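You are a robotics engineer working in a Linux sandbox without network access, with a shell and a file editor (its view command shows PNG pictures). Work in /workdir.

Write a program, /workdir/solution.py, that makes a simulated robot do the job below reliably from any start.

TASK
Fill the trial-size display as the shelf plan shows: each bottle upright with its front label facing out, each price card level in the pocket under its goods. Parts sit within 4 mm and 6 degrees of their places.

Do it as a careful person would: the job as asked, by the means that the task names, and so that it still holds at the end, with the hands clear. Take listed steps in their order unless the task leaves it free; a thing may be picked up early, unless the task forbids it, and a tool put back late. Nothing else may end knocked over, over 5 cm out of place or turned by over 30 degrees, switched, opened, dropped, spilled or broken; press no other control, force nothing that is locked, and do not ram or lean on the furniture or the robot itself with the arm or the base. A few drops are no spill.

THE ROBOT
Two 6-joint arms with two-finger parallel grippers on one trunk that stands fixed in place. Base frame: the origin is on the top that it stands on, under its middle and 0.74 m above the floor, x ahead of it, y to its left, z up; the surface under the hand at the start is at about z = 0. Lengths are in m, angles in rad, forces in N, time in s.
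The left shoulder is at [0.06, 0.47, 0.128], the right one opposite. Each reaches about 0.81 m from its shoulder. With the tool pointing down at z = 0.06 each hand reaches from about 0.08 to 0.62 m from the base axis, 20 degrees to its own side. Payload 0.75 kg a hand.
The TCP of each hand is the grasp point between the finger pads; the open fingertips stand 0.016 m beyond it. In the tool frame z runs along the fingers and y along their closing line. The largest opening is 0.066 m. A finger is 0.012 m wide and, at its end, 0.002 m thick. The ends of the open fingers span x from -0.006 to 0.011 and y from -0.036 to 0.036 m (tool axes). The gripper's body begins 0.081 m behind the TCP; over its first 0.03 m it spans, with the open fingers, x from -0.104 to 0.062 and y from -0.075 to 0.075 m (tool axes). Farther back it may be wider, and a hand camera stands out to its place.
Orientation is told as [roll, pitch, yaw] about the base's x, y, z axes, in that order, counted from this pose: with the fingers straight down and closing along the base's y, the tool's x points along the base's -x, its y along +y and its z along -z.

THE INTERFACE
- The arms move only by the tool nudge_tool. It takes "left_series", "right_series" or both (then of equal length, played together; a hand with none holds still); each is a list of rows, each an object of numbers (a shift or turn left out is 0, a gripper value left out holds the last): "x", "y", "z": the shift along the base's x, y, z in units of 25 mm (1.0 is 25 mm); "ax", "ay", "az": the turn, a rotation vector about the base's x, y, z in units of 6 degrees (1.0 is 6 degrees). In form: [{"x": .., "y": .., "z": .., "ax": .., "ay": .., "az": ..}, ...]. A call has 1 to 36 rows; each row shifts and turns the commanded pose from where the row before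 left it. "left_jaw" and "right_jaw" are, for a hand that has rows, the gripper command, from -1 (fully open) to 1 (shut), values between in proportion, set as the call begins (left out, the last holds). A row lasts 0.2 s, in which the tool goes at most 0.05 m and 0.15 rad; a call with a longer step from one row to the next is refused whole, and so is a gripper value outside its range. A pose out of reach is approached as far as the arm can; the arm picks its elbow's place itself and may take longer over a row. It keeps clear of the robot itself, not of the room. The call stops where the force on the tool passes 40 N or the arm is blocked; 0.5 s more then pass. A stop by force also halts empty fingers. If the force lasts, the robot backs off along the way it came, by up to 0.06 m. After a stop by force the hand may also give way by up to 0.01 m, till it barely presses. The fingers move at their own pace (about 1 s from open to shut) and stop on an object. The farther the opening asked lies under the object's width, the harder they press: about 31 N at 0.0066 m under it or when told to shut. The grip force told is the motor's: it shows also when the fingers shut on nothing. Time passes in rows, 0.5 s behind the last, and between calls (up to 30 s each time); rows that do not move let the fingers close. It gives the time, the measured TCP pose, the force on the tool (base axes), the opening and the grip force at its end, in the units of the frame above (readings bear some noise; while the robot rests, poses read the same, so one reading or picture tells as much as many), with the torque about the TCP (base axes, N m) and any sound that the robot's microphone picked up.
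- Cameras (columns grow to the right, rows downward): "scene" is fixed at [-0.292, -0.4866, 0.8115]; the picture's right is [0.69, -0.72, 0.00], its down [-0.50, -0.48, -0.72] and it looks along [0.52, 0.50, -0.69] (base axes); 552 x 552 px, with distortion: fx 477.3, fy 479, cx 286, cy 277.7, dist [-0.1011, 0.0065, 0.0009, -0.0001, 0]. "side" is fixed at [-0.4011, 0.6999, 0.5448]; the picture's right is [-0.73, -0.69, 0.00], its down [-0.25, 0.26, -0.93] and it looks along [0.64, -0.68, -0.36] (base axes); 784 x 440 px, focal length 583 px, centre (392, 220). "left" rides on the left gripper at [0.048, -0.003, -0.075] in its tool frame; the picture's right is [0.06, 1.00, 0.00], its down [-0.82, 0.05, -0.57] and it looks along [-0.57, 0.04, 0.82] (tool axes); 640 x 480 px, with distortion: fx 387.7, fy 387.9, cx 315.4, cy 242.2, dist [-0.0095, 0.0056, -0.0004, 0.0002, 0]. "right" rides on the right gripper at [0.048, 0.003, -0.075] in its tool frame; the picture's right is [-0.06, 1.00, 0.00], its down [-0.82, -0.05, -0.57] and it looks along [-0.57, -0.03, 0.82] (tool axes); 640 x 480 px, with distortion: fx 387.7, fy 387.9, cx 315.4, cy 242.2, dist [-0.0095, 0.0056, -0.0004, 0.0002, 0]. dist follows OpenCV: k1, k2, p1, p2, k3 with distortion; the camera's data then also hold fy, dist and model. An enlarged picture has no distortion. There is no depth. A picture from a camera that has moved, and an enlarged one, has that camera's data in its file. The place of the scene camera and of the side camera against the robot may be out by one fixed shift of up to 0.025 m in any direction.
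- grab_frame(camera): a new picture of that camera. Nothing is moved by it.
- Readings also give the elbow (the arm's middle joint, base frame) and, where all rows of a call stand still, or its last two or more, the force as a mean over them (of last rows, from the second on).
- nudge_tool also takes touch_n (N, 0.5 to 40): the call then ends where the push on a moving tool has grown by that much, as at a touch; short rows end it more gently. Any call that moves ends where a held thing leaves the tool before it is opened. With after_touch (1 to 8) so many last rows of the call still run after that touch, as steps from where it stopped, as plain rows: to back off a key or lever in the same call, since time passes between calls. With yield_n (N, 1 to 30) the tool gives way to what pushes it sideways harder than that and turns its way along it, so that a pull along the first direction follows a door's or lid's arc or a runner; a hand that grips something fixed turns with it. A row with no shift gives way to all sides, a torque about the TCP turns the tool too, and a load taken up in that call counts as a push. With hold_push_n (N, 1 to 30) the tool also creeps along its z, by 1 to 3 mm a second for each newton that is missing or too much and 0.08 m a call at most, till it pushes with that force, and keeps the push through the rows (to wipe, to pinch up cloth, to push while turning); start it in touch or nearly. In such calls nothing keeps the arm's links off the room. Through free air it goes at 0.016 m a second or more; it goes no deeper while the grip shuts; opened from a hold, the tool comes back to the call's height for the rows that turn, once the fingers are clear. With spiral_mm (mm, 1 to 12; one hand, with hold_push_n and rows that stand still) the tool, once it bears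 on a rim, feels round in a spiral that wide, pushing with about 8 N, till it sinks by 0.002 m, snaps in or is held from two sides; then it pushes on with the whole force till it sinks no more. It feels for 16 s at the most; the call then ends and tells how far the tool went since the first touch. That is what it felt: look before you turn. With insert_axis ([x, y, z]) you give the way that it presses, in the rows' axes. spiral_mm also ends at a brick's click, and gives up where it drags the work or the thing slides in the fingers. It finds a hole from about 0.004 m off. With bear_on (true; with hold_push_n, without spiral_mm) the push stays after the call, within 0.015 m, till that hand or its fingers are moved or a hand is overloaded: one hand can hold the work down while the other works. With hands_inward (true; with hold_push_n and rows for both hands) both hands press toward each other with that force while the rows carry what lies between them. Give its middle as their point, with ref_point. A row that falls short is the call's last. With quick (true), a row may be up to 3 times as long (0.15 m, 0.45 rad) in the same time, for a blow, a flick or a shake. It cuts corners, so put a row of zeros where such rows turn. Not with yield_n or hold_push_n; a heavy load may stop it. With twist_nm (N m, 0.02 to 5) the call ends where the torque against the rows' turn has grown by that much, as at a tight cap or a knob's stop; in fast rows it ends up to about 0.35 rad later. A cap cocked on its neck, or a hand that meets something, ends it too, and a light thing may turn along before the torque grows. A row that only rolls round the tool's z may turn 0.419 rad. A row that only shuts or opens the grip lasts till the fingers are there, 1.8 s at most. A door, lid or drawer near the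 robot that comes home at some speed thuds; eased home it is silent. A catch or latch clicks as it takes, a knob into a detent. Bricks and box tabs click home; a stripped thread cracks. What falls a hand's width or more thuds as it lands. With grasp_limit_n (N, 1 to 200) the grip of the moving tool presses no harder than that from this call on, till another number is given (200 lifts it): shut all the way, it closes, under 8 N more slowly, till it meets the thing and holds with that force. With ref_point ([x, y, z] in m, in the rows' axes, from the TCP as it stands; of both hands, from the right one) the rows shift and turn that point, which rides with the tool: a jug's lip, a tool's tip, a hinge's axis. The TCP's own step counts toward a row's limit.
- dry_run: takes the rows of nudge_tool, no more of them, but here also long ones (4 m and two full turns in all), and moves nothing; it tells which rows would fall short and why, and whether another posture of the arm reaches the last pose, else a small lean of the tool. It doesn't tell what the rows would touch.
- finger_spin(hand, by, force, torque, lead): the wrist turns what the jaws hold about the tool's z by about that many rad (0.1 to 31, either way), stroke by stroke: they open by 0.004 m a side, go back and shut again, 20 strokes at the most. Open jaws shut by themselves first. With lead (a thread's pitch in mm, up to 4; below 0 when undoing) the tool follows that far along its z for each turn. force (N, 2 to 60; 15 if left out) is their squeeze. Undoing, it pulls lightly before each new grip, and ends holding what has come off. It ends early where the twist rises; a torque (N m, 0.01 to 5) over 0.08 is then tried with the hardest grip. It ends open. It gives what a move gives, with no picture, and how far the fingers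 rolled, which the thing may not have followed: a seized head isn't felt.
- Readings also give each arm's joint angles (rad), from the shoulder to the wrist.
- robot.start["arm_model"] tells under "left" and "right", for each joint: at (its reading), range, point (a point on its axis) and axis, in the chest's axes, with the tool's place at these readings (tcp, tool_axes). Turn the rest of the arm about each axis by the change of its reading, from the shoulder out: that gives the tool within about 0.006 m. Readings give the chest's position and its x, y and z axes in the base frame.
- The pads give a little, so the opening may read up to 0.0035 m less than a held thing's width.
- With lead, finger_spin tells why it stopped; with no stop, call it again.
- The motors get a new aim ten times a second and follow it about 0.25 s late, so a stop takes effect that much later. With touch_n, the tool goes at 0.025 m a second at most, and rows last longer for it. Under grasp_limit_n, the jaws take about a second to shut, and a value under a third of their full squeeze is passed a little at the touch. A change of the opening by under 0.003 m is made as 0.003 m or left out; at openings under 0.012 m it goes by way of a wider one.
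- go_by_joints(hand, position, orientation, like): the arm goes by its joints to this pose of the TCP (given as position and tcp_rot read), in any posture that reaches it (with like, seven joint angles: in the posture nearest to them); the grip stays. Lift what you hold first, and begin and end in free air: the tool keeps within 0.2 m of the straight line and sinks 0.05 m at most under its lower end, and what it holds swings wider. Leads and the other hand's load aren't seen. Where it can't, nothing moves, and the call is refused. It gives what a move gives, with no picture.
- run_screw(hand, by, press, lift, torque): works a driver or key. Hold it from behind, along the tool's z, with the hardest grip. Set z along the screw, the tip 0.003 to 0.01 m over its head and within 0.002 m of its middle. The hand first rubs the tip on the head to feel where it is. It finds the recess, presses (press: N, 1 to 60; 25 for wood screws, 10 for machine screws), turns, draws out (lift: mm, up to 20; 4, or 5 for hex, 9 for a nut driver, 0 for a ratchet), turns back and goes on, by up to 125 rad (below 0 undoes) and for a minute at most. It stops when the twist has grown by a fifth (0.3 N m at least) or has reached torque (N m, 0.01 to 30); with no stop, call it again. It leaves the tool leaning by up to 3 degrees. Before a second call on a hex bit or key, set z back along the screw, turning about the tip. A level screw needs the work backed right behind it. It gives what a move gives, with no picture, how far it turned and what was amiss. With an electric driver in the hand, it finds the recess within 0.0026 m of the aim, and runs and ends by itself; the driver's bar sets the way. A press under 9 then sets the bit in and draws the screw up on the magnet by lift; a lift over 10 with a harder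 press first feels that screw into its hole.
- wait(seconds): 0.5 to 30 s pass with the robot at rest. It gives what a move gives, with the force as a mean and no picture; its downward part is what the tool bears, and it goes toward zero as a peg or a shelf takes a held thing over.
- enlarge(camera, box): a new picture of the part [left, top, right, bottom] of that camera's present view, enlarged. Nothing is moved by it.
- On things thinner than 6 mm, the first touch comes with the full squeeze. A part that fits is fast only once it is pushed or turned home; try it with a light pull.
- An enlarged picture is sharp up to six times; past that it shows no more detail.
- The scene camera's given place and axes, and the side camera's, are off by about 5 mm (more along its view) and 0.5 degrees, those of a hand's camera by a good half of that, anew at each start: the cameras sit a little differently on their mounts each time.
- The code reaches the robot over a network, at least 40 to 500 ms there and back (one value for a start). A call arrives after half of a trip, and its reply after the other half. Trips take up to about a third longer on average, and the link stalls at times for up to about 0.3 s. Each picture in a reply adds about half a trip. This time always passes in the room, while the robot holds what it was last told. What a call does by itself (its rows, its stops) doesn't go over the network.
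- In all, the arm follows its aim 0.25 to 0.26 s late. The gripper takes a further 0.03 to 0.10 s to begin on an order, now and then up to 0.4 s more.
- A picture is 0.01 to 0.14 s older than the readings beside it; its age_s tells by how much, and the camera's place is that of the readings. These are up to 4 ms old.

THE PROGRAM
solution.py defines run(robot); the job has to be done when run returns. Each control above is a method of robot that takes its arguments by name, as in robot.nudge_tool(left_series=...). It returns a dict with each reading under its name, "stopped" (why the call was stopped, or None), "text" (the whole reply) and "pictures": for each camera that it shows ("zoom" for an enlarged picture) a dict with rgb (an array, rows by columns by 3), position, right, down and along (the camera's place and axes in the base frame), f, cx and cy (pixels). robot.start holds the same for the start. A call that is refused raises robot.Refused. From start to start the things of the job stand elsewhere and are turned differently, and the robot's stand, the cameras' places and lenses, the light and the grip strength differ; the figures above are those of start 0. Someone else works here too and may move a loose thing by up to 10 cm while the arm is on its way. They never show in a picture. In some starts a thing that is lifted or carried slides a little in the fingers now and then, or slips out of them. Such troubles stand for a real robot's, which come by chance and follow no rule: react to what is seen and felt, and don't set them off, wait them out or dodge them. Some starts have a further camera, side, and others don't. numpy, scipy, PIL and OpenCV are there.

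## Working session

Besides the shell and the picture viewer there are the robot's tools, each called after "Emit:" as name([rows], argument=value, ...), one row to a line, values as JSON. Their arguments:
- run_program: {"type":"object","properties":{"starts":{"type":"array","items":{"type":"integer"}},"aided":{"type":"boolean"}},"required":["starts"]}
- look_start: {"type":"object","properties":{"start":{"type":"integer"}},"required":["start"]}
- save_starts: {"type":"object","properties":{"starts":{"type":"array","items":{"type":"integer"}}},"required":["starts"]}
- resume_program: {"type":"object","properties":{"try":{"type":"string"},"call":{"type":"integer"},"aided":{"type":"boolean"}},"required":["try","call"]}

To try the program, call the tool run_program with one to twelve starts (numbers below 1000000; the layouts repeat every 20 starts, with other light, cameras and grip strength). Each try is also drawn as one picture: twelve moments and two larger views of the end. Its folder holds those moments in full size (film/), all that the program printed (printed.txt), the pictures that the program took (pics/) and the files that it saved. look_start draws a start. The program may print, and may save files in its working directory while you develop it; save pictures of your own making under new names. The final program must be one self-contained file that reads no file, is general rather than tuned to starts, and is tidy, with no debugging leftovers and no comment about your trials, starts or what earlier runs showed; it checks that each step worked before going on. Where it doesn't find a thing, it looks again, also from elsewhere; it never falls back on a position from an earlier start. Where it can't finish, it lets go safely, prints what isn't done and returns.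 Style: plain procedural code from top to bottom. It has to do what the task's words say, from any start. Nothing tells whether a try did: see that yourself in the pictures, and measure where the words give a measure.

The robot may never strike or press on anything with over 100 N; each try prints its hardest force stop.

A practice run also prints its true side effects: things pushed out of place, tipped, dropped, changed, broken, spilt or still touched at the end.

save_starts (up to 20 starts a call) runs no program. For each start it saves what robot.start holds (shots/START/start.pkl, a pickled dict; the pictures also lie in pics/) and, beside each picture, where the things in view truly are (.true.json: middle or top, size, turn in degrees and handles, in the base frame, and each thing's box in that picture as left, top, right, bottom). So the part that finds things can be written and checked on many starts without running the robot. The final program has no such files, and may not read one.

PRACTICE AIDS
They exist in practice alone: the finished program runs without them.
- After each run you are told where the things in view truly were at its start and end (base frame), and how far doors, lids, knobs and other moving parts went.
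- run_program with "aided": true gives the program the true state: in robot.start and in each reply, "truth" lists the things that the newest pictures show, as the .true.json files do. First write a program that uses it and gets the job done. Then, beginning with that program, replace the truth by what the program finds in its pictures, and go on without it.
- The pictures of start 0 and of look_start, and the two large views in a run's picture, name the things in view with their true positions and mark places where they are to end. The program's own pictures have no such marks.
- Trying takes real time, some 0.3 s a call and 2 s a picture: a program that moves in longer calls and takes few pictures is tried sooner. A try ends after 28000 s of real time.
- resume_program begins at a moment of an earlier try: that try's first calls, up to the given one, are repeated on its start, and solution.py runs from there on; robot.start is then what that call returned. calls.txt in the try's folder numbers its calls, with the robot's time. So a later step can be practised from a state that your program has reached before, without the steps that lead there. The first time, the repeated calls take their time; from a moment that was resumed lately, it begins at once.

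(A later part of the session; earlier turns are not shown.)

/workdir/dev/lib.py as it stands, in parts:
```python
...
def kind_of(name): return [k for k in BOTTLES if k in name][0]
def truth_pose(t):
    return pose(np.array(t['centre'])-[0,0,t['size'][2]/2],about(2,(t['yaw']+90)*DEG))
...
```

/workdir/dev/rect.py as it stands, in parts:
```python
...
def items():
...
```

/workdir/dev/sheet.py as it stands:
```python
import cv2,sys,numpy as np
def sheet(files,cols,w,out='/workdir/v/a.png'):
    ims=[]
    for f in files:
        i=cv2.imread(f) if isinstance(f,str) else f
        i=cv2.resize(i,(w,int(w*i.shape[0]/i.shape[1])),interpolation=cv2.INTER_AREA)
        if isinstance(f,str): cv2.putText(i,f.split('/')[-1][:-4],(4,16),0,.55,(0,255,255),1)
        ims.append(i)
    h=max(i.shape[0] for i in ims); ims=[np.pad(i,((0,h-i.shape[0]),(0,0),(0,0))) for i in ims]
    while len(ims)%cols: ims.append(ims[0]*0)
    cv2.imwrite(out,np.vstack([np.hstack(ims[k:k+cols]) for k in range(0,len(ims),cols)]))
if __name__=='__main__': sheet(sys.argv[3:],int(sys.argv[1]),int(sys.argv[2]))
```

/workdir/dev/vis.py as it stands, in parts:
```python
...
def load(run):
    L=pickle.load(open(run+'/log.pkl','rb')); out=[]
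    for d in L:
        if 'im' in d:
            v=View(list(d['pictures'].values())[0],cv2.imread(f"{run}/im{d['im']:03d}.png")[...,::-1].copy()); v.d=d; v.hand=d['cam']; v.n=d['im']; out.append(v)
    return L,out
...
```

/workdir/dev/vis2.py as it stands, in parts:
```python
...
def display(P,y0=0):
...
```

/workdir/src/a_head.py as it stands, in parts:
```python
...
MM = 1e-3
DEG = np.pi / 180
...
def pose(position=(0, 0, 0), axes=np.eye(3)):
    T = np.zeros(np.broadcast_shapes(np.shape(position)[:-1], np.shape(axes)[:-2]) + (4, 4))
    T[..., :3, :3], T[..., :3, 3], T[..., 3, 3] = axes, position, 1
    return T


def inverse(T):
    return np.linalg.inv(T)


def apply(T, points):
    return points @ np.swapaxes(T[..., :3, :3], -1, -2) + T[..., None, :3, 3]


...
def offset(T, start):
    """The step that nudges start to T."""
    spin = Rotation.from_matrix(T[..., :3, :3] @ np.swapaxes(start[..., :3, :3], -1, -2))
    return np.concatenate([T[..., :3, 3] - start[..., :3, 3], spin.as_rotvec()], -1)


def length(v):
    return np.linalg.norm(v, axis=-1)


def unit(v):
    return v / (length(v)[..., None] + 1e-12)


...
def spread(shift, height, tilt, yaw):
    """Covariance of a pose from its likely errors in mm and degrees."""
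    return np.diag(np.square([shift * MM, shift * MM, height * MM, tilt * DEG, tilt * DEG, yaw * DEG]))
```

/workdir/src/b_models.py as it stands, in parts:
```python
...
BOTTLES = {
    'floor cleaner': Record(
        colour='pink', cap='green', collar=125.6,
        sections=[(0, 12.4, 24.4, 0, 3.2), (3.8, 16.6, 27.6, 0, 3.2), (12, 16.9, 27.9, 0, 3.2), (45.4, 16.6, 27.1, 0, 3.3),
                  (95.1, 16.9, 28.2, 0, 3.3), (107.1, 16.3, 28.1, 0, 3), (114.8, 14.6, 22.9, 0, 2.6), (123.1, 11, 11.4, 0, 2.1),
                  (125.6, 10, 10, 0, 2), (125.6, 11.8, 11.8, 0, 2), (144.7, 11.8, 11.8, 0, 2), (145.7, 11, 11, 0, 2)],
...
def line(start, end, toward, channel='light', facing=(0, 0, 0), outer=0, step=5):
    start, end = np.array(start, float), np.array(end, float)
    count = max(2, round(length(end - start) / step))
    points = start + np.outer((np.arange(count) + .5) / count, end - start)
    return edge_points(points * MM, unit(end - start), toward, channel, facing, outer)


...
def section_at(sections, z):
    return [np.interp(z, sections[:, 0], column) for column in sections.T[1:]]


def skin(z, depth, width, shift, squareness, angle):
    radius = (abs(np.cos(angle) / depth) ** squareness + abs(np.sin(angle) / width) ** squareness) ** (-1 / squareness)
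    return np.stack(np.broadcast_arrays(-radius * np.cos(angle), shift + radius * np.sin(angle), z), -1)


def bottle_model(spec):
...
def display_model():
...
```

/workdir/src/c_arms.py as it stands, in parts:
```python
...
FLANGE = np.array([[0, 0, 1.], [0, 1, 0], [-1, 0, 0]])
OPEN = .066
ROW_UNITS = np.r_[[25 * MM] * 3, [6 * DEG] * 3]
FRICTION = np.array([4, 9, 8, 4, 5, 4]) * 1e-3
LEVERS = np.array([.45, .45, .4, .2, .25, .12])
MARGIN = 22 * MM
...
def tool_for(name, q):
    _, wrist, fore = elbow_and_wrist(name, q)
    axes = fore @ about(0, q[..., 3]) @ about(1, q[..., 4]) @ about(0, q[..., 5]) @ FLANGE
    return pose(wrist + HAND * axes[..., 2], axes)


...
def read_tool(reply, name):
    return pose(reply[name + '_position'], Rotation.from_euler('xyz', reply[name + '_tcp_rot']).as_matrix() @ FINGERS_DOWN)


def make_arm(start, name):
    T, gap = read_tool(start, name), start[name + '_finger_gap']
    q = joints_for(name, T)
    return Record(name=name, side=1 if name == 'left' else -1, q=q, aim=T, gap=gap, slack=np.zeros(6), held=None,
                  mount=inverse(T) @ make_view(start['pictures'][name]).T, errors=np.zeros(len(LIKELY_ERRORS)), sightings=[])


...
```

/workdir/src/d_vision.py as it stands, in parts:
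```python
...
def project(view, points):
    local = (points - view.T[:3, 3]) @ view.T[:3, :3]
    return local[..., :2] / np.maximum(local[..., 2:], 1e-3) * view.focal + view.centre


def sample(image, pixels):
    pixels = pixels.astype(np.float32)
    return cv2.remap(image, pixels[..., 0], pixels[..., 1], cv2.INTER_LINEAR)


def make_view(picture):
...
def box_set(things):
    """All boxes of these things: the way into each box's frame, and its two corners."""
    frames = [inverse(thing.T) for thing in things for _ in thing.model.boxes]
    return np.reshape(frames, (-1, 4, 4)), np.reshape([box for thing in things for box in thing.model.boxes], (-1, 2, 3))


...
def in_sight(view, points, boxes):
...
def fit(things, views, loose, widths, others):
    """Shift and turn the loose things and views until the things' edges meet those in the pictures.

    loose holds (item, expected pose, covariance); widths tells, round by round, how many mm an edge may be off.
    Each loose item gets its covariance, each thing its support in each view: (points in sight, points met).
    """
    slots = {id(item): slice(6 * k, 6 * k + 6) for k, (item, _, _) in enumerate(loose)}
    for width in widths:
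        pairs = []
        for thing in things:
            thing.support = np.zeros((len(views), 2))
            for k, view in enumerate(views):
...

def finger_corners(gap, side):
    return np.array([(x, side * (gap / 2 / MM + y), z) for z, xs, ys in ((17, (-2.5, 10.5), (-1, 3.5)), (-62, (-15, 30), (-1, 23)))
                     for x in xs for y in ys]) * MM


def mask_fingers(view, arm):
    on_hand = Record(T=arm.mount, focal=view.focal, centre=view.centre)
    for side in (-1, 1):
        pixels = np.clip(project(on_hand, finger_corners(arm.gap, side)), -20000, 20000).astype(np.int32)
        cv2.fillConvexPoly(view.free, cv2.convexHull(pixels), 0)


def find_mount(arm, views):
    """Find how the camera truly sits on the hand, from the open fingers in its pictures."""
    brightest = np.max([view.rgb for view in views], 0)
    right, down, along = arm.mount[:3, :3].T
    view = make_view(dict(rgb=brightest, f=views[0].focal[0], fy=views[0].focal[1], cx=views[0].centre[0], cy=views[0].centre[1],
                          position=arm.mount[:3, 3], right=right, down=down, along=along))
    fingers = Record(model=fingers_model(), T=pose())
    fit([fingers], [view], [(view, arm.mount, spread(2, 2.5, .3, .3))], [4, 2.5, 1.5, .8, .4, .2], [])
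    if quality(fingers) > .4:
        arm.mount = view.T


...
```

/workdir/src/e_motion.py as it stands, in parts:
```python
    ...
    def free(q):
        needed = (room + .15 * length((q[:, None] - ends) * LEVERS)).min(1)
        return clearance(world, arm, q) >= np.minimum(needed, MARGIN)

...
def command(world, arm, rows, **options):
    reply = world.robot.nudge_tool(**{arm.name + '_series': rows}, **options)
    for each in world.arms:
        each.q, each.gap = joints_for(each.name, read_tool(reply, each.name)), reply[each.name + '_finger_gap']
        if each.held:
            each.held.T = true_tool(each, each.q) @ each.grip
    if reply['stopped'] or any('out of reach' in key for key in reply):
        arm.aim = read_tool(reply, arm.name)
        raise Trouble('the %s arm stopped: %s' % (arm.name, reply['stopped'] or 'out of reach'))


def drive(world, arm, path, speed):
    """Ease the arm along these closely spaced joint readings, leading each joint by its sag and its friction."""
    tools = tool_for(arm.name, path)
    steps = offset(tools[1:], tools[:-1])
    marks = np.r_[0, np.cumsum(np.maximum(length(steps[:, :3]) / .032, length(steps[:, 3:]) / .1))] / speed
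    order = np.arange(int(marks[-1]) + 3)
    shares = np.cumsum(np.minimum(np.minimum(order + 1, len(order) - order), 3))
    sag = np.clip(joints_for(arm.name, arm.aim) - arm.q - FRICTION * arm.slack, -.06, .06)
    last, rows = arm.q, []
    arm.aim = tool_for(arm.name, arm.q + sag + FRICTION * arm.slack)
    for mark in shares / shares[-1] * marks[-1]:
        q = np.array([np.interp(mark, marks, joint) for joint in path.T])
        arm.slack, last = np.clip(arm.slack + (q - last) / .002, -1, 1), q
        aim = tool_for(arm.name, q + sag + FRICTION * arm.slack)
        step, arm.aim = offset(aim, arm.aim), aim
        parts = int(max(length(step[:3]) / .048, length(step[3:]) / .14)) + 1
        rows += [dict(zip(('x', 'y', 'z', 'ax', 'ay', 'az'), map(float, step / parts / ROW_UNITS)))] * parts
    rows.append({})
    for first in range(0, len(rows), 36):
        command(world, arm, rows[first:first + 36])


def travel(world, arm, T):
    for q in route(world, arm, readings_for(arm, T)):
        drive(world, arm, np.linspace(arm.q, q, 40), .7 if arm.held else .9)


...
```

View /workdir/v/a.png

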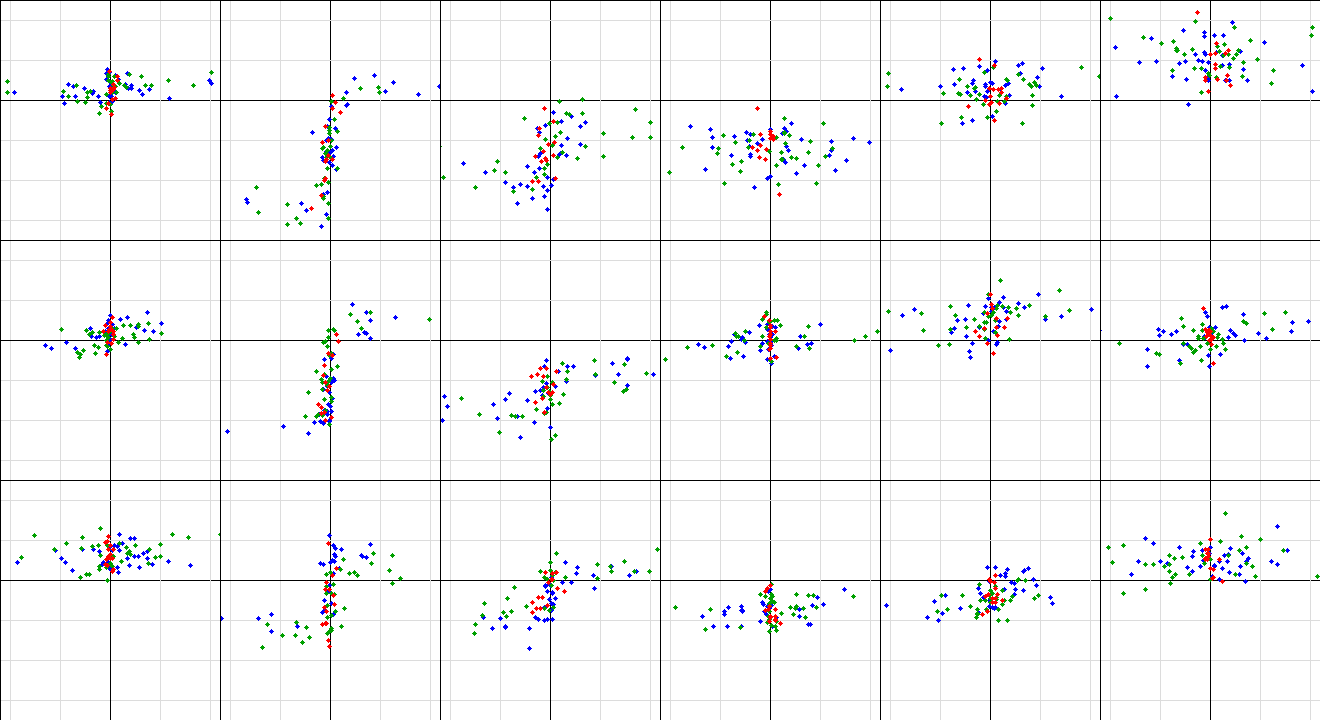

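```bash
cd /workdir/dev && cat > sv2.py <<'E'
from lib import *
np.set_printoptions(precision=1)
L=pickle.load(open('../runs/010_start1/servo.pkl','rb'))
for p in (0,1):
    S=L[90*p:90*p+90]; c=np.array([l[3] for l in S])*1e3; q=np.array([l[4] for l in S])*1e3
    ja=np.array([l[7] for l in S])[:,[0,1,3,4,5,6]]*1e3; print('q-ja',(q-ja*np.sign(np.corrcoef(q.T,ja.T).diagonal(6))).std(0))
    for k in range(1,25): print(S[k][1],'dc',c[k]-c[k-1],'dq',q[k]-q[k-1],'e',c[k]-q[k],S[k][5])
E
python3 sv2.py
```

```text
q-ja [0.6 0.8 1.2 1.1 1.2 1.4]
m dc [ 6.3  9.9 -8.1 -7.8 -3.2 -0.4] dq [ 4.3  5.  -0.6 -1.5 -0.5 -0.6] e [  2.8   5.3 -19.3 -10.    2.2   5.3] [-2.5, -6.0, -0.9]
m dc [-12.8  -3.3 -11.7  -3.4  -2.2  -2.5] dq [ -9.1   3.3 -12.9  -2.6  -0.7  -6.2] e [ -0.8  -1.3 -18.1 -10.8   0.7   9. ] [-3.3, -10.6, -4.0]
m dc [ 4.9 20.3 -1.1 17.9 -7.4  4. ] dq [ 0.4 17.7  0.7 16.6 -9.9  1.3] e [  3.7   1.3 -19.9  -9.6   3.3  11.8] [-1.7, -7.2, -1.7]
m dc [ 4.6 -2.7 -5.3 -6.7 -0.2  0.5] dq [ 5.8  0.4 -1.2 -7.1 -0.9  7.5] e [  2.4  -1.7 -24.   -9.2   4.    4.8] [-3.0, -8.6, -3.8]
w dc [0. 0. 0. 0. 0. 0.] dq [ 0.1  0.4 -3.6  0.7  2.2 -0.9] e [  2.3  -2.1 -20.4  -9.9   1.8   5.7] [-2.2, -6.6, -1.8]
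m dc [-10.7  -7.4  -0.7   6.3   6.1   3.4] dq [-9.4  0.2 -4.5  6.4  3.8 -0.4] e [  1.   -9.8 -16.6  -9.9   4.1   9.4] [-3.2, -5.9, -4.5]
m dc [-2.3 -3.4  9.4  7.8 -6.7  7.7] dq [-3.4  0.1 -0.9 11.8 -4.4  1. ] e [  2.  -13.2  -6.4 -13.9   1.8  16.1] [2.6, 8.3, 2.9]
m dc [ 8.   6.2  3.3 -4.2 13.4  9.2] dq [ 3.5 -0.5  2.3 -3.9  9.6 10.8] e [  6.6  -6.6  -5.4 -14.2   5.6  14.5] [1.7, 5.2, 2.7]
m dc [ 18.1  23.8   6.8 -16.2   1.1   3.9] dq [ 20.   12.8   7.2 -12.9   3.2   6.2] e [  4.8   4.4  -5.7 -17.5   3.6  12.2] [0.5, 1.9, 2.1]
m dc [-9.1 -2.1  3.2  4.9 -7.3 -8.5] dq [ -8.2   3.4   0.7   3.2   0.4 -11.7] e [  3.9  -1.2  -3.2 -15.7  -4.1  15.5] [-1.7, -3.4, 0.7]
w dc [0. 0. 0. 0. 0. 0.] dq [ 0.8  2.  -1.1 -0.9  1.   1.2] e [  3.1  -3.2  -2.1 -14.8  -5.1  14.2] [-0.9, -4.0, -0.4]
m dc [ -5.6 -29.2  30.2  -5.9   6.7  -6.4] dq [ -1.9  -4.7  33.2 -11.5  -3.2   3.1] e [ -0.6 -27.6  -5.1  -9.3   4.8   4.8] [4.1, 13.4, 1.6]
m dc [  7.5  11.8   0.1 -12.3   1.4   1.8] dq [ 3.1 -1.5  6.1 -7.7 -2.2 -0.8] e [  3.8 -14.4 -11.1 -13.9   8.4   7.4] [3.2, 7.2, 0.7]
m dc [ 3.5 -9.4 10.7 -5.2 -3.8  3. ] dq [ 1.2 -0.6  6.2  0.1  0.4 -1. ] e [  6.1 -23.1  -6.6 -19.2   4.2  11.5] [4.1, 11.6, 2.6]
m dc [ -1.6  38.3  -3.9  -4.1  -3.9 -16.1] dq [  0.2   8.9   3.4 -11.4  -7.3 -14.1] e [  4.4   6.2 -13.8 -11.9   7.7   9.4] [0.6, 0.2, 2.4]
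m dc [-8.2 -1.2 -1.5 11.9 -3.3  9.5] dq [-7.2  3.3 -2.  15.2  0.2  2.8] e [  3.4   1.8 -13.3 -15.2   4.3  16.2] [0.0, -1.2, 1.8]
w dc [0. 0. 0. 0. 0. 0.] dq [ 0.7  0.5  0.6 -2.5  1.6  3.8] e [  2.6   1.2 -13.9 -12.7   2.7  12.4] [-0.3, -1.4, 1.8]
m dc [ -3.5  24.2 -14.3  -6.5   6.   10.3] dq [ -0.2  22.   -3.6 -11.9   0.6  20.5] e [ -0.6   3.4 -24.6  -7.3   8.    2.2] [-3.2, -10.4, -2.3]
m dc [  0.7 -16.8 -16.4  -5.1   5.1   2.4] dq [  0.4   0.7 -24.8  -3.8   9.8  -0.2] e [ -0.3 -14.1 -16.2  -8.6   3.3   4.8] [-1.7, -5.5, -3.9]
m dc [ -1.  -19.2   6.   -3.6  -4.2  -0.2] dq [-2.3 -1.7 -2.1  2.7 -3.  -5. ] e [  0.9 -31.5  -8.1 -14.9   2.1   9.6] [2.5, 10.0, -0.6]
m dc [-22.5   2.2 -13.2   5.9   0.4  -1.5] dq [-25.1  -0.8  -3.1   3.6  -0.9  -1.4] e [  3.5 -28.6 -18.2 -12.6   3.4   9.5] [0.5, 1.7, -2.4]
m dc [  6.8 -13.5  12.    8.1   7.3   3.3] dq [  7.8 -16.4   3.4   3.3   1.2   3.9] e [  2.5 -25.6  -9.7  -7.8   9.5   9. ] [5.5, 13.4, 1.2]
w dc [0. 0. 0. 0. 0. 0.] dq [ 0.4 -1.8  0.9  0.2  0.9  1. ] e [  2.1 -23.8 -10.5  -8.    8.6   7.9] [3.0, 8.5, -1.3]
m dc [ 10.2  13.   -1.2 -14.6  -1.6 -13.4] dq [ 11.9  -0.7   1.9 -15.9  -0.5  -4.3] e [  0.4 -10.2 -13.6  -6.7   7.5  -1.2] [2.2, 4.1, 1.9]
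q-ja [0.7 0.8 1.  0.9 1.1 0.9]
m dc [ -4.9  10.4  -3.    4.9  -8.3 -10.1] dq [-0.4 13.1 -1.4  0.4  1.6 -9.4] e [  3.    5.5 -13.9   1.3  -0.6   2.2] [-2.4, 4.9, -0.9]
m dc [-5.   8.6  7.8  1.4 -3.6  2.2] dq [-2.7  7.3  1.7 -0.2 -7.1  1.2] e [ 0.7  6.8 -7.8  2.9  2.8  3.2] [0.9, 1.1, 2.9]
m dc [ -1.9 -11.  -48.1 -11.1  -0.1  20.9] dq [ -2.    0.4 -43.5  -7.7   0.6  19.6] e [  0.8  -4.6 -12.4  -0.4   2.    4.5] [-3.0, 5.5, -4.2]
m dc [  2.1  11.5   0.7  -0.6 -24.7   2.3] dq [  0.2   5.7  -0.8   0.3 -20.    6.9] e [  2.6   1.3 -11.   -1.4  -2.7  -0.1] [-2.4, 5.3, -1.4]
w dc [0. 0. 0. 0. 0. 0.] dq [-0.1  1.7 -2.4  0.   0.7 -0.1] e [ 2.7 -0.4 -8.6 -1.4 -3.5 -0.1] [-3.4, 4.2, -1.0]
m dc [  6.5  31.1  -4.6   2.1  -3.6 -14.9] dq [  3.4  28.5  -1.2   0.2  -4.1 -12.6] e [  5.7   2.2 -12.    0.6  -3.   -2.4] [-3.8, 5.5, -1.5]
m dc [ -3.5 -12.3  17.    0.7   1.3   2.3] dq [ 0.3 -0.1 13.6 -0.1 -6.5 -0.8] e [  2.  -10.   -8.6   1.3   4.8   0.7] [4.2, -5.7, 3.2]
m dc [  1.6 -13.8  12.6 -10.8   5.1   5.1] dq [-0.4 -3.2 15.4 -5.2 -0.4 -0.9] e [  4.  -20.6 -11.4  -4.2  10.3   6.8] [2.7, -4.5, -0.3]
m dc [-13.1   2.3  23.7   7.6 -17.8  -8.4] dq [ -6.9  -0.5  22.6  -0.4 -15.1   2. ] e [ -2.1 -17.9 -10.3   3.9   7.6  -3.7] [4.7, -7.6, 2.0]
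m dc [ 8.4 -2.3 -3.3  3.7 13.6 -2.7] dq [ 0.1 -0.2 -0.3  8.4  9.8 -7.8] e [  6.2 -20.  -13.3  -0.9  11.4   1.4] [1.1, -2.7, -3.0]
w dc [0. 0. 0. 0. 0. 0.] dq [ 0.5 -1.8 -0.3  0.1  0.1 -0.5] e [  5.7 -18.3 -13.   -1.   11.3   1.9] [1.9, -3.6, -1.3]
m dc [ -1.9  -2.1 -12.5  -1.1  24.7  -9.6] dq [  0.3  -0.1  -6.5   0.1  24.7 -10.4] e [  3.5 -20.3 -19.   -2.2  11.2   2.6] [1.2, -1.2, -4.8]
m dc [ 10.9  14.2 -16.2  -0.2   5.2  -1.1] dq [ 10.2  -1.1 -21.2  -1.5  11.2   0.5] e [  4.2  -5.  -14.1  -0.8   5.2   1. ] [-3.4, 5.7, -3.4]
m dc [-4.1 -9.1  8.3 -2.4 14.8  5.3] dq [ 0.   0.4 -0.7  1.  14.2  5.1] e [  0.2 -14.6  -5.1  -4.2   5.8   1.2] [2.3, -2.4, -0.3]
m dc [-0.8 23.6 11.7  5.5 -4.8 24.6] dq [ 0.   7.3 12.5 -0.1 -2.2 25.9] e [-0.6  1.7 -6.   1.4  3.1 -0.1] [-2.2, 5.2, -0.8]
m dc [  4.4 -11.  -15.6   2.5  -7.5 -11.2] dq [ 0.9  0.9 -8.2  0.6 -3.6 -6.1] e [  2.9 -10.1 -13.4   3.3  -0.8  -5.1] [-0.3, -0.4, -1.6]
w dc [0. 0. 0. 0. 0. 0.] dq [ 0.7 -1.4  0.2  0.  -2.8  0.7] e [  2.2  -8.8 -13.5   3.2   2.   -5.8] [0.8, -2.0, -0.5]
m dc [ -3.1  -1.7  24.1   3.2  12.9 -13.9] dq [ -3.8   0.3  15.5   7.5   6.9 -22.2] e [  3.  -10.7  -4.9  -1.1   8.1   2.5] [3.7, -6.7, 1.5]
m dc [ 0.1 -5.8  5.1  0.1  5.3 -0.1] dq [ 0.3  0.1  9.2 -0.5  2.7  0.4] e [  2.7 -16.6  -9.   -0.5  10.7   1.9] [4.6, -7.3, 0.4]
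m dc [  2.   -2.  -14.7   0.4  -3.3  -8.5] dq [-0.4 -1.  -3.1  0.4  0.2 -5.4] e [  5.  -17.7 -20.6  -0.4   7.2  -1.2] [-0.4, 0.1, -4.3]
m dc [  9.5 -13.1 -16.6  -5.2   1.3  22.3] dq [  7.5  -9.3 -20.4   0.3   0.3  16.6] e [  6.9 -21.5 -16.7  -6.    8.2   4.5] [0.1, -2.2, -4.4]
m dc [-2.4  0.8 13.6  3.3  6.7 -2. ] dq [ 0.2 -2.1  3.5 -0.2  5.6  0.3] e [  4.4 -18.6  -6.5  -2.5   9.2   2.2] [4.5, -6.3, -0.2]
w dc [0. 0. 0. 0. 0. 0.] dq [ 0.1 -1.6  1.4 -0.   0.2  0.1] e [  4.3 -16.9  -7.9  -2.5   9.    2.1] [3.8, -5.8, -0.7]
m dc [  6.5  -5.2  18.6 -12.5 -12.7  16.4] dq [  8.7  -1.3  15.4 -13.1  -4.7  16.3] e [  2.1 -20.8  -4.7  -1.8   0.9   2.2] [5.0, -10.0, 2.8]
```

```bash
cd /workdir && python3 - <<'E'
import re
p='src/e_motion.py'; s=open(p).read()
a=s.index("def drive("); b=s.index("def travel(")
s=s[:a]+'''def drive(world, arm, path, speed):
    """Ease the arm along these closely spaced joint readings, leading each joint by its sag and its friction."""
    tools = tool_for(arm.name, path)
    steps = offset(tools[1:], tools[:-1])
    marks = np.r_[0, np.cumsum(np.maximum(length(steps[:, :3]) / .032, length(steps[:, 3:]) / .1))]
    order = np.arange(int(marks[-1] / speed) + 3)
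    shares = np.cumsum(np.minimum(np.minimum(order + 1, len(order) - order), 3))
    q, slack, aims, rows = arm.q, 0, [], []
    for mark in shares / shares[-1] * marks[-1]:
        last, q = q, np.array([np.interp(mark, marks, joint) for joint in path.T])
        slack = np.clip(slack + (q - last) / .002, -1, 1)
        aims.append(q + arm.sag + FRICTION * slack)
    for aim in tool_for(arm.name, np.array(aims + aims[-1:] * 3 + [q + arm.sag])):
        step, arm.aim = offset(aim, arm.aim), aim
        parts = int(max(length(step[:3]) / .048, length(step[3:]) / .14)) + 1
        rows += [dict(zip(('x', 'y', 'z', 'ax', 'ay', 'az'), map(float, step / parts / ROW_UNITS)))] * parts
    for first in range(0, len(rows), 36):
        command(world, arm, rows[first:first + 36])
    arm.sag = np.clip(arm.sag + (q - arm.q) * np.clip(marks[-1] / 3, .55, .9), -.06, .06)


'''+s[b:]
s=s.replace("""        arm.aim = read_tool(reply, arm.name)
""","""        arm.aim, arm.sag = read_tool(reply, arm.name), USUAL_SAG
""")
open(p,'w').write(s)
p='src/c_arms.py'; s=open(p).read()
s=s.replace("FRICTION = np.array([4, 9, 8, 4, 5, 4]) * 1e-3","FRICTION = np.array([1.5, 11, 5, 1.5, 2, 1.5]) * 1e-3\nUSUAL_SAG = np.array([0, -8, -10, 0, 0, 0]) * 1e-3")
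s=s.replace("slack=np.zeros(6)","sag=np.zeros(6)")
open(p,'w').write(s)
p='src/d_vision.py'; s=open(p).read()
a=s.index("def finger_corners("); b=s.index("def find_mount(")
s=s[:a]+'''def mask_fingers(view, arm):
    on_hand = Record(T=arm.mount, focal=view.focal, centre=view.centre)
    for side in (-1, 1):
        for piece in FINGER_PIECES:
            corners = np.array([(x, side * (arm.gap / 2 / MM + y), z) for z, xs, ys in piece for x in xs for y in ys]) * MM
            pixels = np.clip(project(on_hand, corners), -20000, 20000).astype(np.int32)
            cv2.fillConvexPoly(view.free, cv2.convexHull(pixels), 0)


'''+s[b:]
open(p,'w').write(s)
p='src/c_arms.py'; s=open(p).read()
s=s.replace("OPEN = .066\n","""OPEN = .066
# A finger and its root, each by two cross-sections in mm: z, extent in x, and extent outward from the pad.
FINGER_PIECES = [[(17, (-2.5, 10.5), (-.7, 3.5)), (-50, (-15, 29), (-.7, 21))], [(-45, (-15, 32), (0, 32)), (-72, (-15, 33), (0, 32))]]
""")
open(p,'w').write(s)
E
cat >> dev/lib.py <<'E'
D=display_model()
def load(run,ns=None):
    V={}
    for d in pickle.load(open(f'/workdir/runs/{run}/log.pkl','rb')):
        if ns is not None and d['n'] not in ns: continue
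        rgb=cv2.imread(f"/workdir/runs/{run}/im{d['n']:03d}.jpg")[...,::-1]; T=d['T']
        v=make_view(dict(rgb=rgb,f=d['focal'][0],fy=d['focal'][1],cx=d['centre'][0],cy=d['centre'][1],position=T[:3,3],right=T[:3,0],down=T[:3,1],along=T[:3,2]))
        v.arms={h:Record(name=h,side=1 if h=='left' else -1,**a) for h,a in d['arms'].items()}
        for k in ('n','name','balls','covariance','q','truth','tag','display','time','call','parts'): setattr(v,k,d[k])
        if v.name in v.arms: mask_fingers(v,v.arms[v.name])
        else: v.free=np.unpackbits(d['free'])[:v.free.size].reshape(v.free.shape)
        V[v.n]=v
    return V
def rectify(v,T,u,w,k=8):
    "u: y range (left to right as seen from the front), w: z range, plane x=0 of T"
    ys=np.arange(u[0],u[1],np.sign(u[1]-u[0])/k); zs=np.arange(w[1],w[0],-1/k); P=np.stack(np.broadcast_arrays(0,ys[None],zs[:,None]),-1)*MM
    im=sample(v.rgb,project(v,apply(T,P.reshape(-1,3))).reshape(len(zs),len(ys),2))[...,::-1]; im=(255*(im/255.)**.7).astype(np.uint8).copy()
    for i,y in enumerate(ys):
        if abs(y-round(y/5)*5)<.5/k: cv2.line(im,(i,0),(i,8),(0,0,255)); round(y)%10 or cv2.putText(im,str(round(y)),(i-10,20),0,.4,(0,0,255))
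    for i,z in enumerate(zs):
        if abs(z-round(z/5)*5)<.5/k: cv2.line(im,(0,i),(8,i),(0,0,255)); cv2.putText(im,str(round(z)),(10,i+4),0,.4,(0,0,255))
    return im
E
cd dev && python3 - <<'E'
from lib import *
V=load('009_start1')
for n,v in V.items():
    if 'card' in v.tag and v.name in v.arms and v.focal[0]>400: print(n,v.name,v.tag[6:],v.focal[0],v.T[:3,3],end=' | ')
ims=[]
for n in (10,19,91,92,170,181):
    v=V[n]; im=(255*(v.rgb[...,::-1]/255.)**.5).astype(np.uint8).copy(); cv2.drawContours(im,cv2.findContours(v.free,cv2.RETR_LIST,cv2.CHAIN_APPROX_NONE)[0],-1,(0,0,255),1); ims.append(im)
sheet(ims,3,500)
E
```

```text
17 right floor cleaner price card free 1313.6 [ 0.11 -0.54  0.41] | 22 right floor cleaner price card held 604.7 [ 0.05 -0.13  0.18] | 26 right floor cleaner price card free 1314.3 [ 0.11 -0.55  0.41] | 31 right floor cleaner price card held 556.5 [0.02 0.06 0.23] | 35 right floor cleaner price card free 1304.6 [ 0.11 -0.55  0.39] | 40 right floor cleaner price card held 679.4 [ 0.   -0.14  0.2 ] | 44 right floor cleaner price card free 1336.6 [ 0.12 -0.55  0.41] | 53 right floor cleaner price card free 1343.8 [ 0.11 -0.55  0.4 ] | 58 right floor cleaner price card held 544.2 [ 0.05 -0.01  0.22] | 64 left disinfectant price card held 503.2 [0.05 0.04 0.21] | 68 left disinfectant price card free 536.2 [0.05 0.04 0.21] | 74 left toilet cleaner price card held 535.0 [0.06 0.06 0.24] | 78 left toilet cleaner price card free 567.0 [0.06 0.06 0.23] | 
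```

View /workdir/v/a.png

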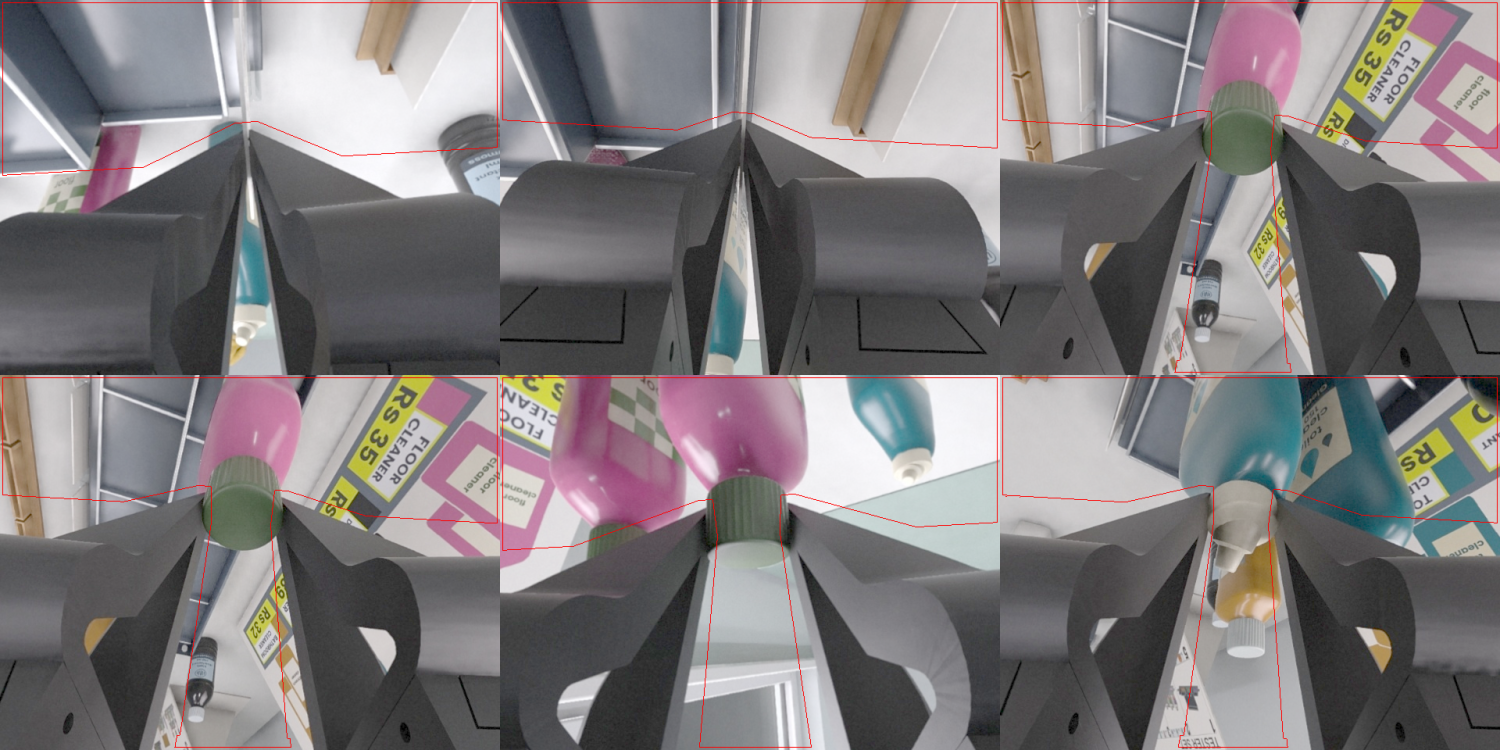

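```bash
cd /workdir && sed -i 's/(-50, (-15, 29), (-.7, 21))\], \[(-45, (-15, 32), (0, 32)), (-72, (-15, 33), (0, 32))\]/(-50, (-15, 27.5), (-.7, 21))], [(-49, (-15, 29), (0, 32)), (-72, (-15, 31), (0, 32))]/' src/c_arms.py && cd dev && cat >> lib.py <<'E'
def frame(v,y0): return v.display@pose((-.3534,-y0,0))
def true_of(v,name,y0,near=None):
    ts=[t for t in v.truth if name in t['name']]
    Ts=[frame(v,y0)@truth_pose(t) for t in ts]
    return min(Ts,key=lambda T:0 if near is None else length(T[:3,3]-near)) if Ts else None
def reg(v,others=()):
    d=Record(model=D,T=v.display); fit([d],[v],[(v,v.T,spread(3,3,.6,.6))],[3,2,1.3,.8,.5],list(others)); return d
E
python3 - <<'E'
from lib import *
V=load('009_start1',[13,64,68,84,88,58]); ims=[]
for n,name in ((13,'floor cleaner price'),(64,'disinfectant price'),(84,'bathroom cleaner price'),(68,'disinfectant price'),(13,'bathroom cleaner price'),(88,'bathroom cleaner price')):
    v=V[n]; d=reg(v); T=true_of(v,name,-.02); print(n,v.name,v.T[:3,3],d.support,(inverse(v.display)@T)[:3,3]*1e3); ims.append(rectify(v,T,(52,-52),(-14,58),6))
sheet(ims,3,624)
E
```

```text
13 left [0.07 0.13 0.19] [[394.   253.13]] [-72.4 135.   54.5]
64 left [0.05 0.04 0.22] [[628.   435.78]] [-73.4  46.   49.5]
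84 left [ 0.11 -0.01  0.19] [[545.   397.25]] [ -75.4 -136.    42.5]
68 left [0.05 0.04 0.21] [[565.   455.47]] [-73.4  46.   12.5]
13 left [0.07 0.13 0.19] [[394.   253.63]] [-151.4   46.     5.5]
88 left [ 0.11 -0.01  0.19] [[525.   404.21]] [ -73.4 -134.    12.5]
```

View /workdir/v/a.png

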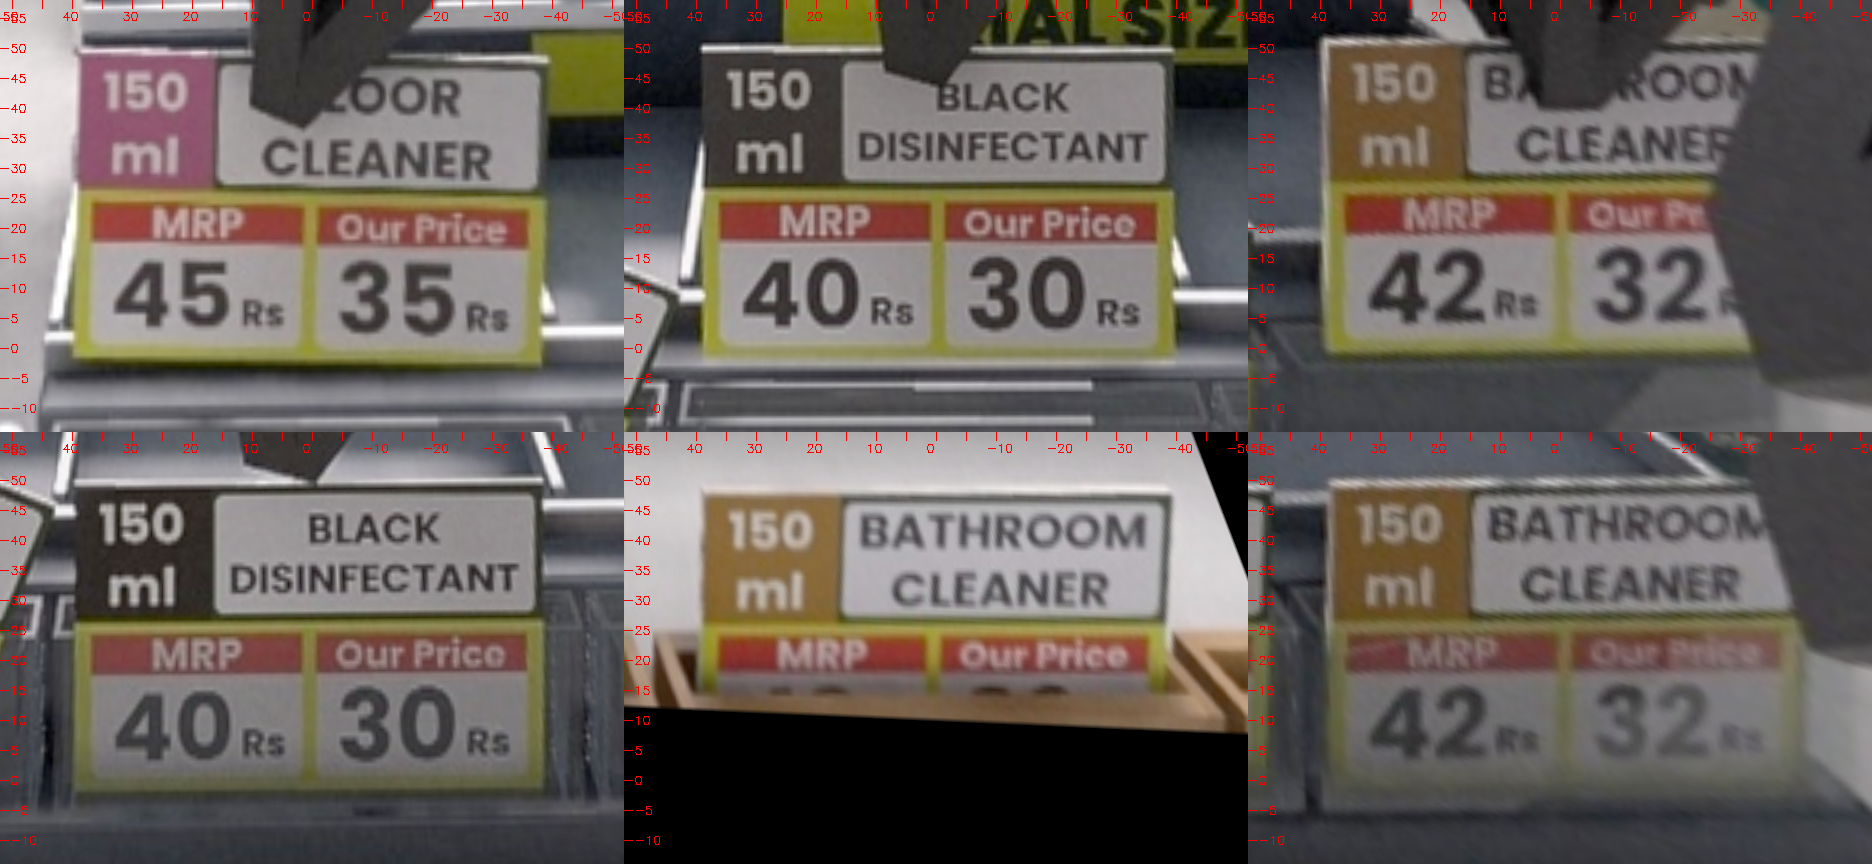

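```bash
cd /workdir/dev && cat > unwrap.py <<'E'
from lib import *
V=load('009_start1'); M={k:bottle_model(s) for k,s in BOTTLES.items()}
rows=[]
for kind,m in M.items():
    row=[]
    for mid in (0,np.pi):
        C=[]
        for v in V.values():
            for t in v.truth:
                if kind+' bottle' in t['name'] and t['tilt']<2:
                    T=frame(v,-.02)@truth_pose(t); p=apply(T,np.array([[-.02*np.cos(mid),y,z] for y in (-.015,.015) for z in (.02,.05,.09)])); r=v.T[:3,3]-p.mean(0)
                    others=[Record(T=frame(v,-.02)@truth_pose(u),model=M[kind_of(u['name'])]) for u in v.truth if 'trial' in u['name'] and 'bottle' in u['name'] and u is not t]+[Record(T=v.display,model=D)]
                    if in_sight(v,p+.005*unit(r),box_set(others)).all(): C.append(((unit(r)@T[:3,0]*-np.cos(mid)).clip(0)**3*min(v.focal[0]/length(r),2500),v,T,others))
        C.sort(key=lambda c:-c[0])
        for _,v,T,others in (C[0],C[min(6,len(C)-1)]):
            reg(v,others); b=Record(model=m,T=T); fit([b],[v],[(b,T,spread(2,2,.5,1))],[2,1.3,.8],others)
            z,a=np.meshgrid(np.arange(110,0,-.33),mid+np.arange(90,-90,-.8)*DEG*np.cos(mid)*np.cos(mid),indexing='ij'); P=skin(z*MM,*section_at(m.sections,z*MM),a)
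            im=sample(v.rgb,project(v,apply(b.T,P.reshape(-1,3))).reshape(*z.shape,2))[...,::-1]; im=(255*(im/255.)**.7).astype(np.uint8).copy()
            for h in range(10,110,10): cv2.putText(im,'-%d'%h,(0,int((110-h)/.33)+4),0,.35,(0,0,255))
            for g in range(-60,61,30): cv2.putText(im,'|%d'%g,(int((90-g)/.8)-1,10),0,.35,(0,0,255))
            row.append(im)
    rows+=row
sheet(rows,8,225)
E
python3 unwrap.py
```

```text
(no output)
```

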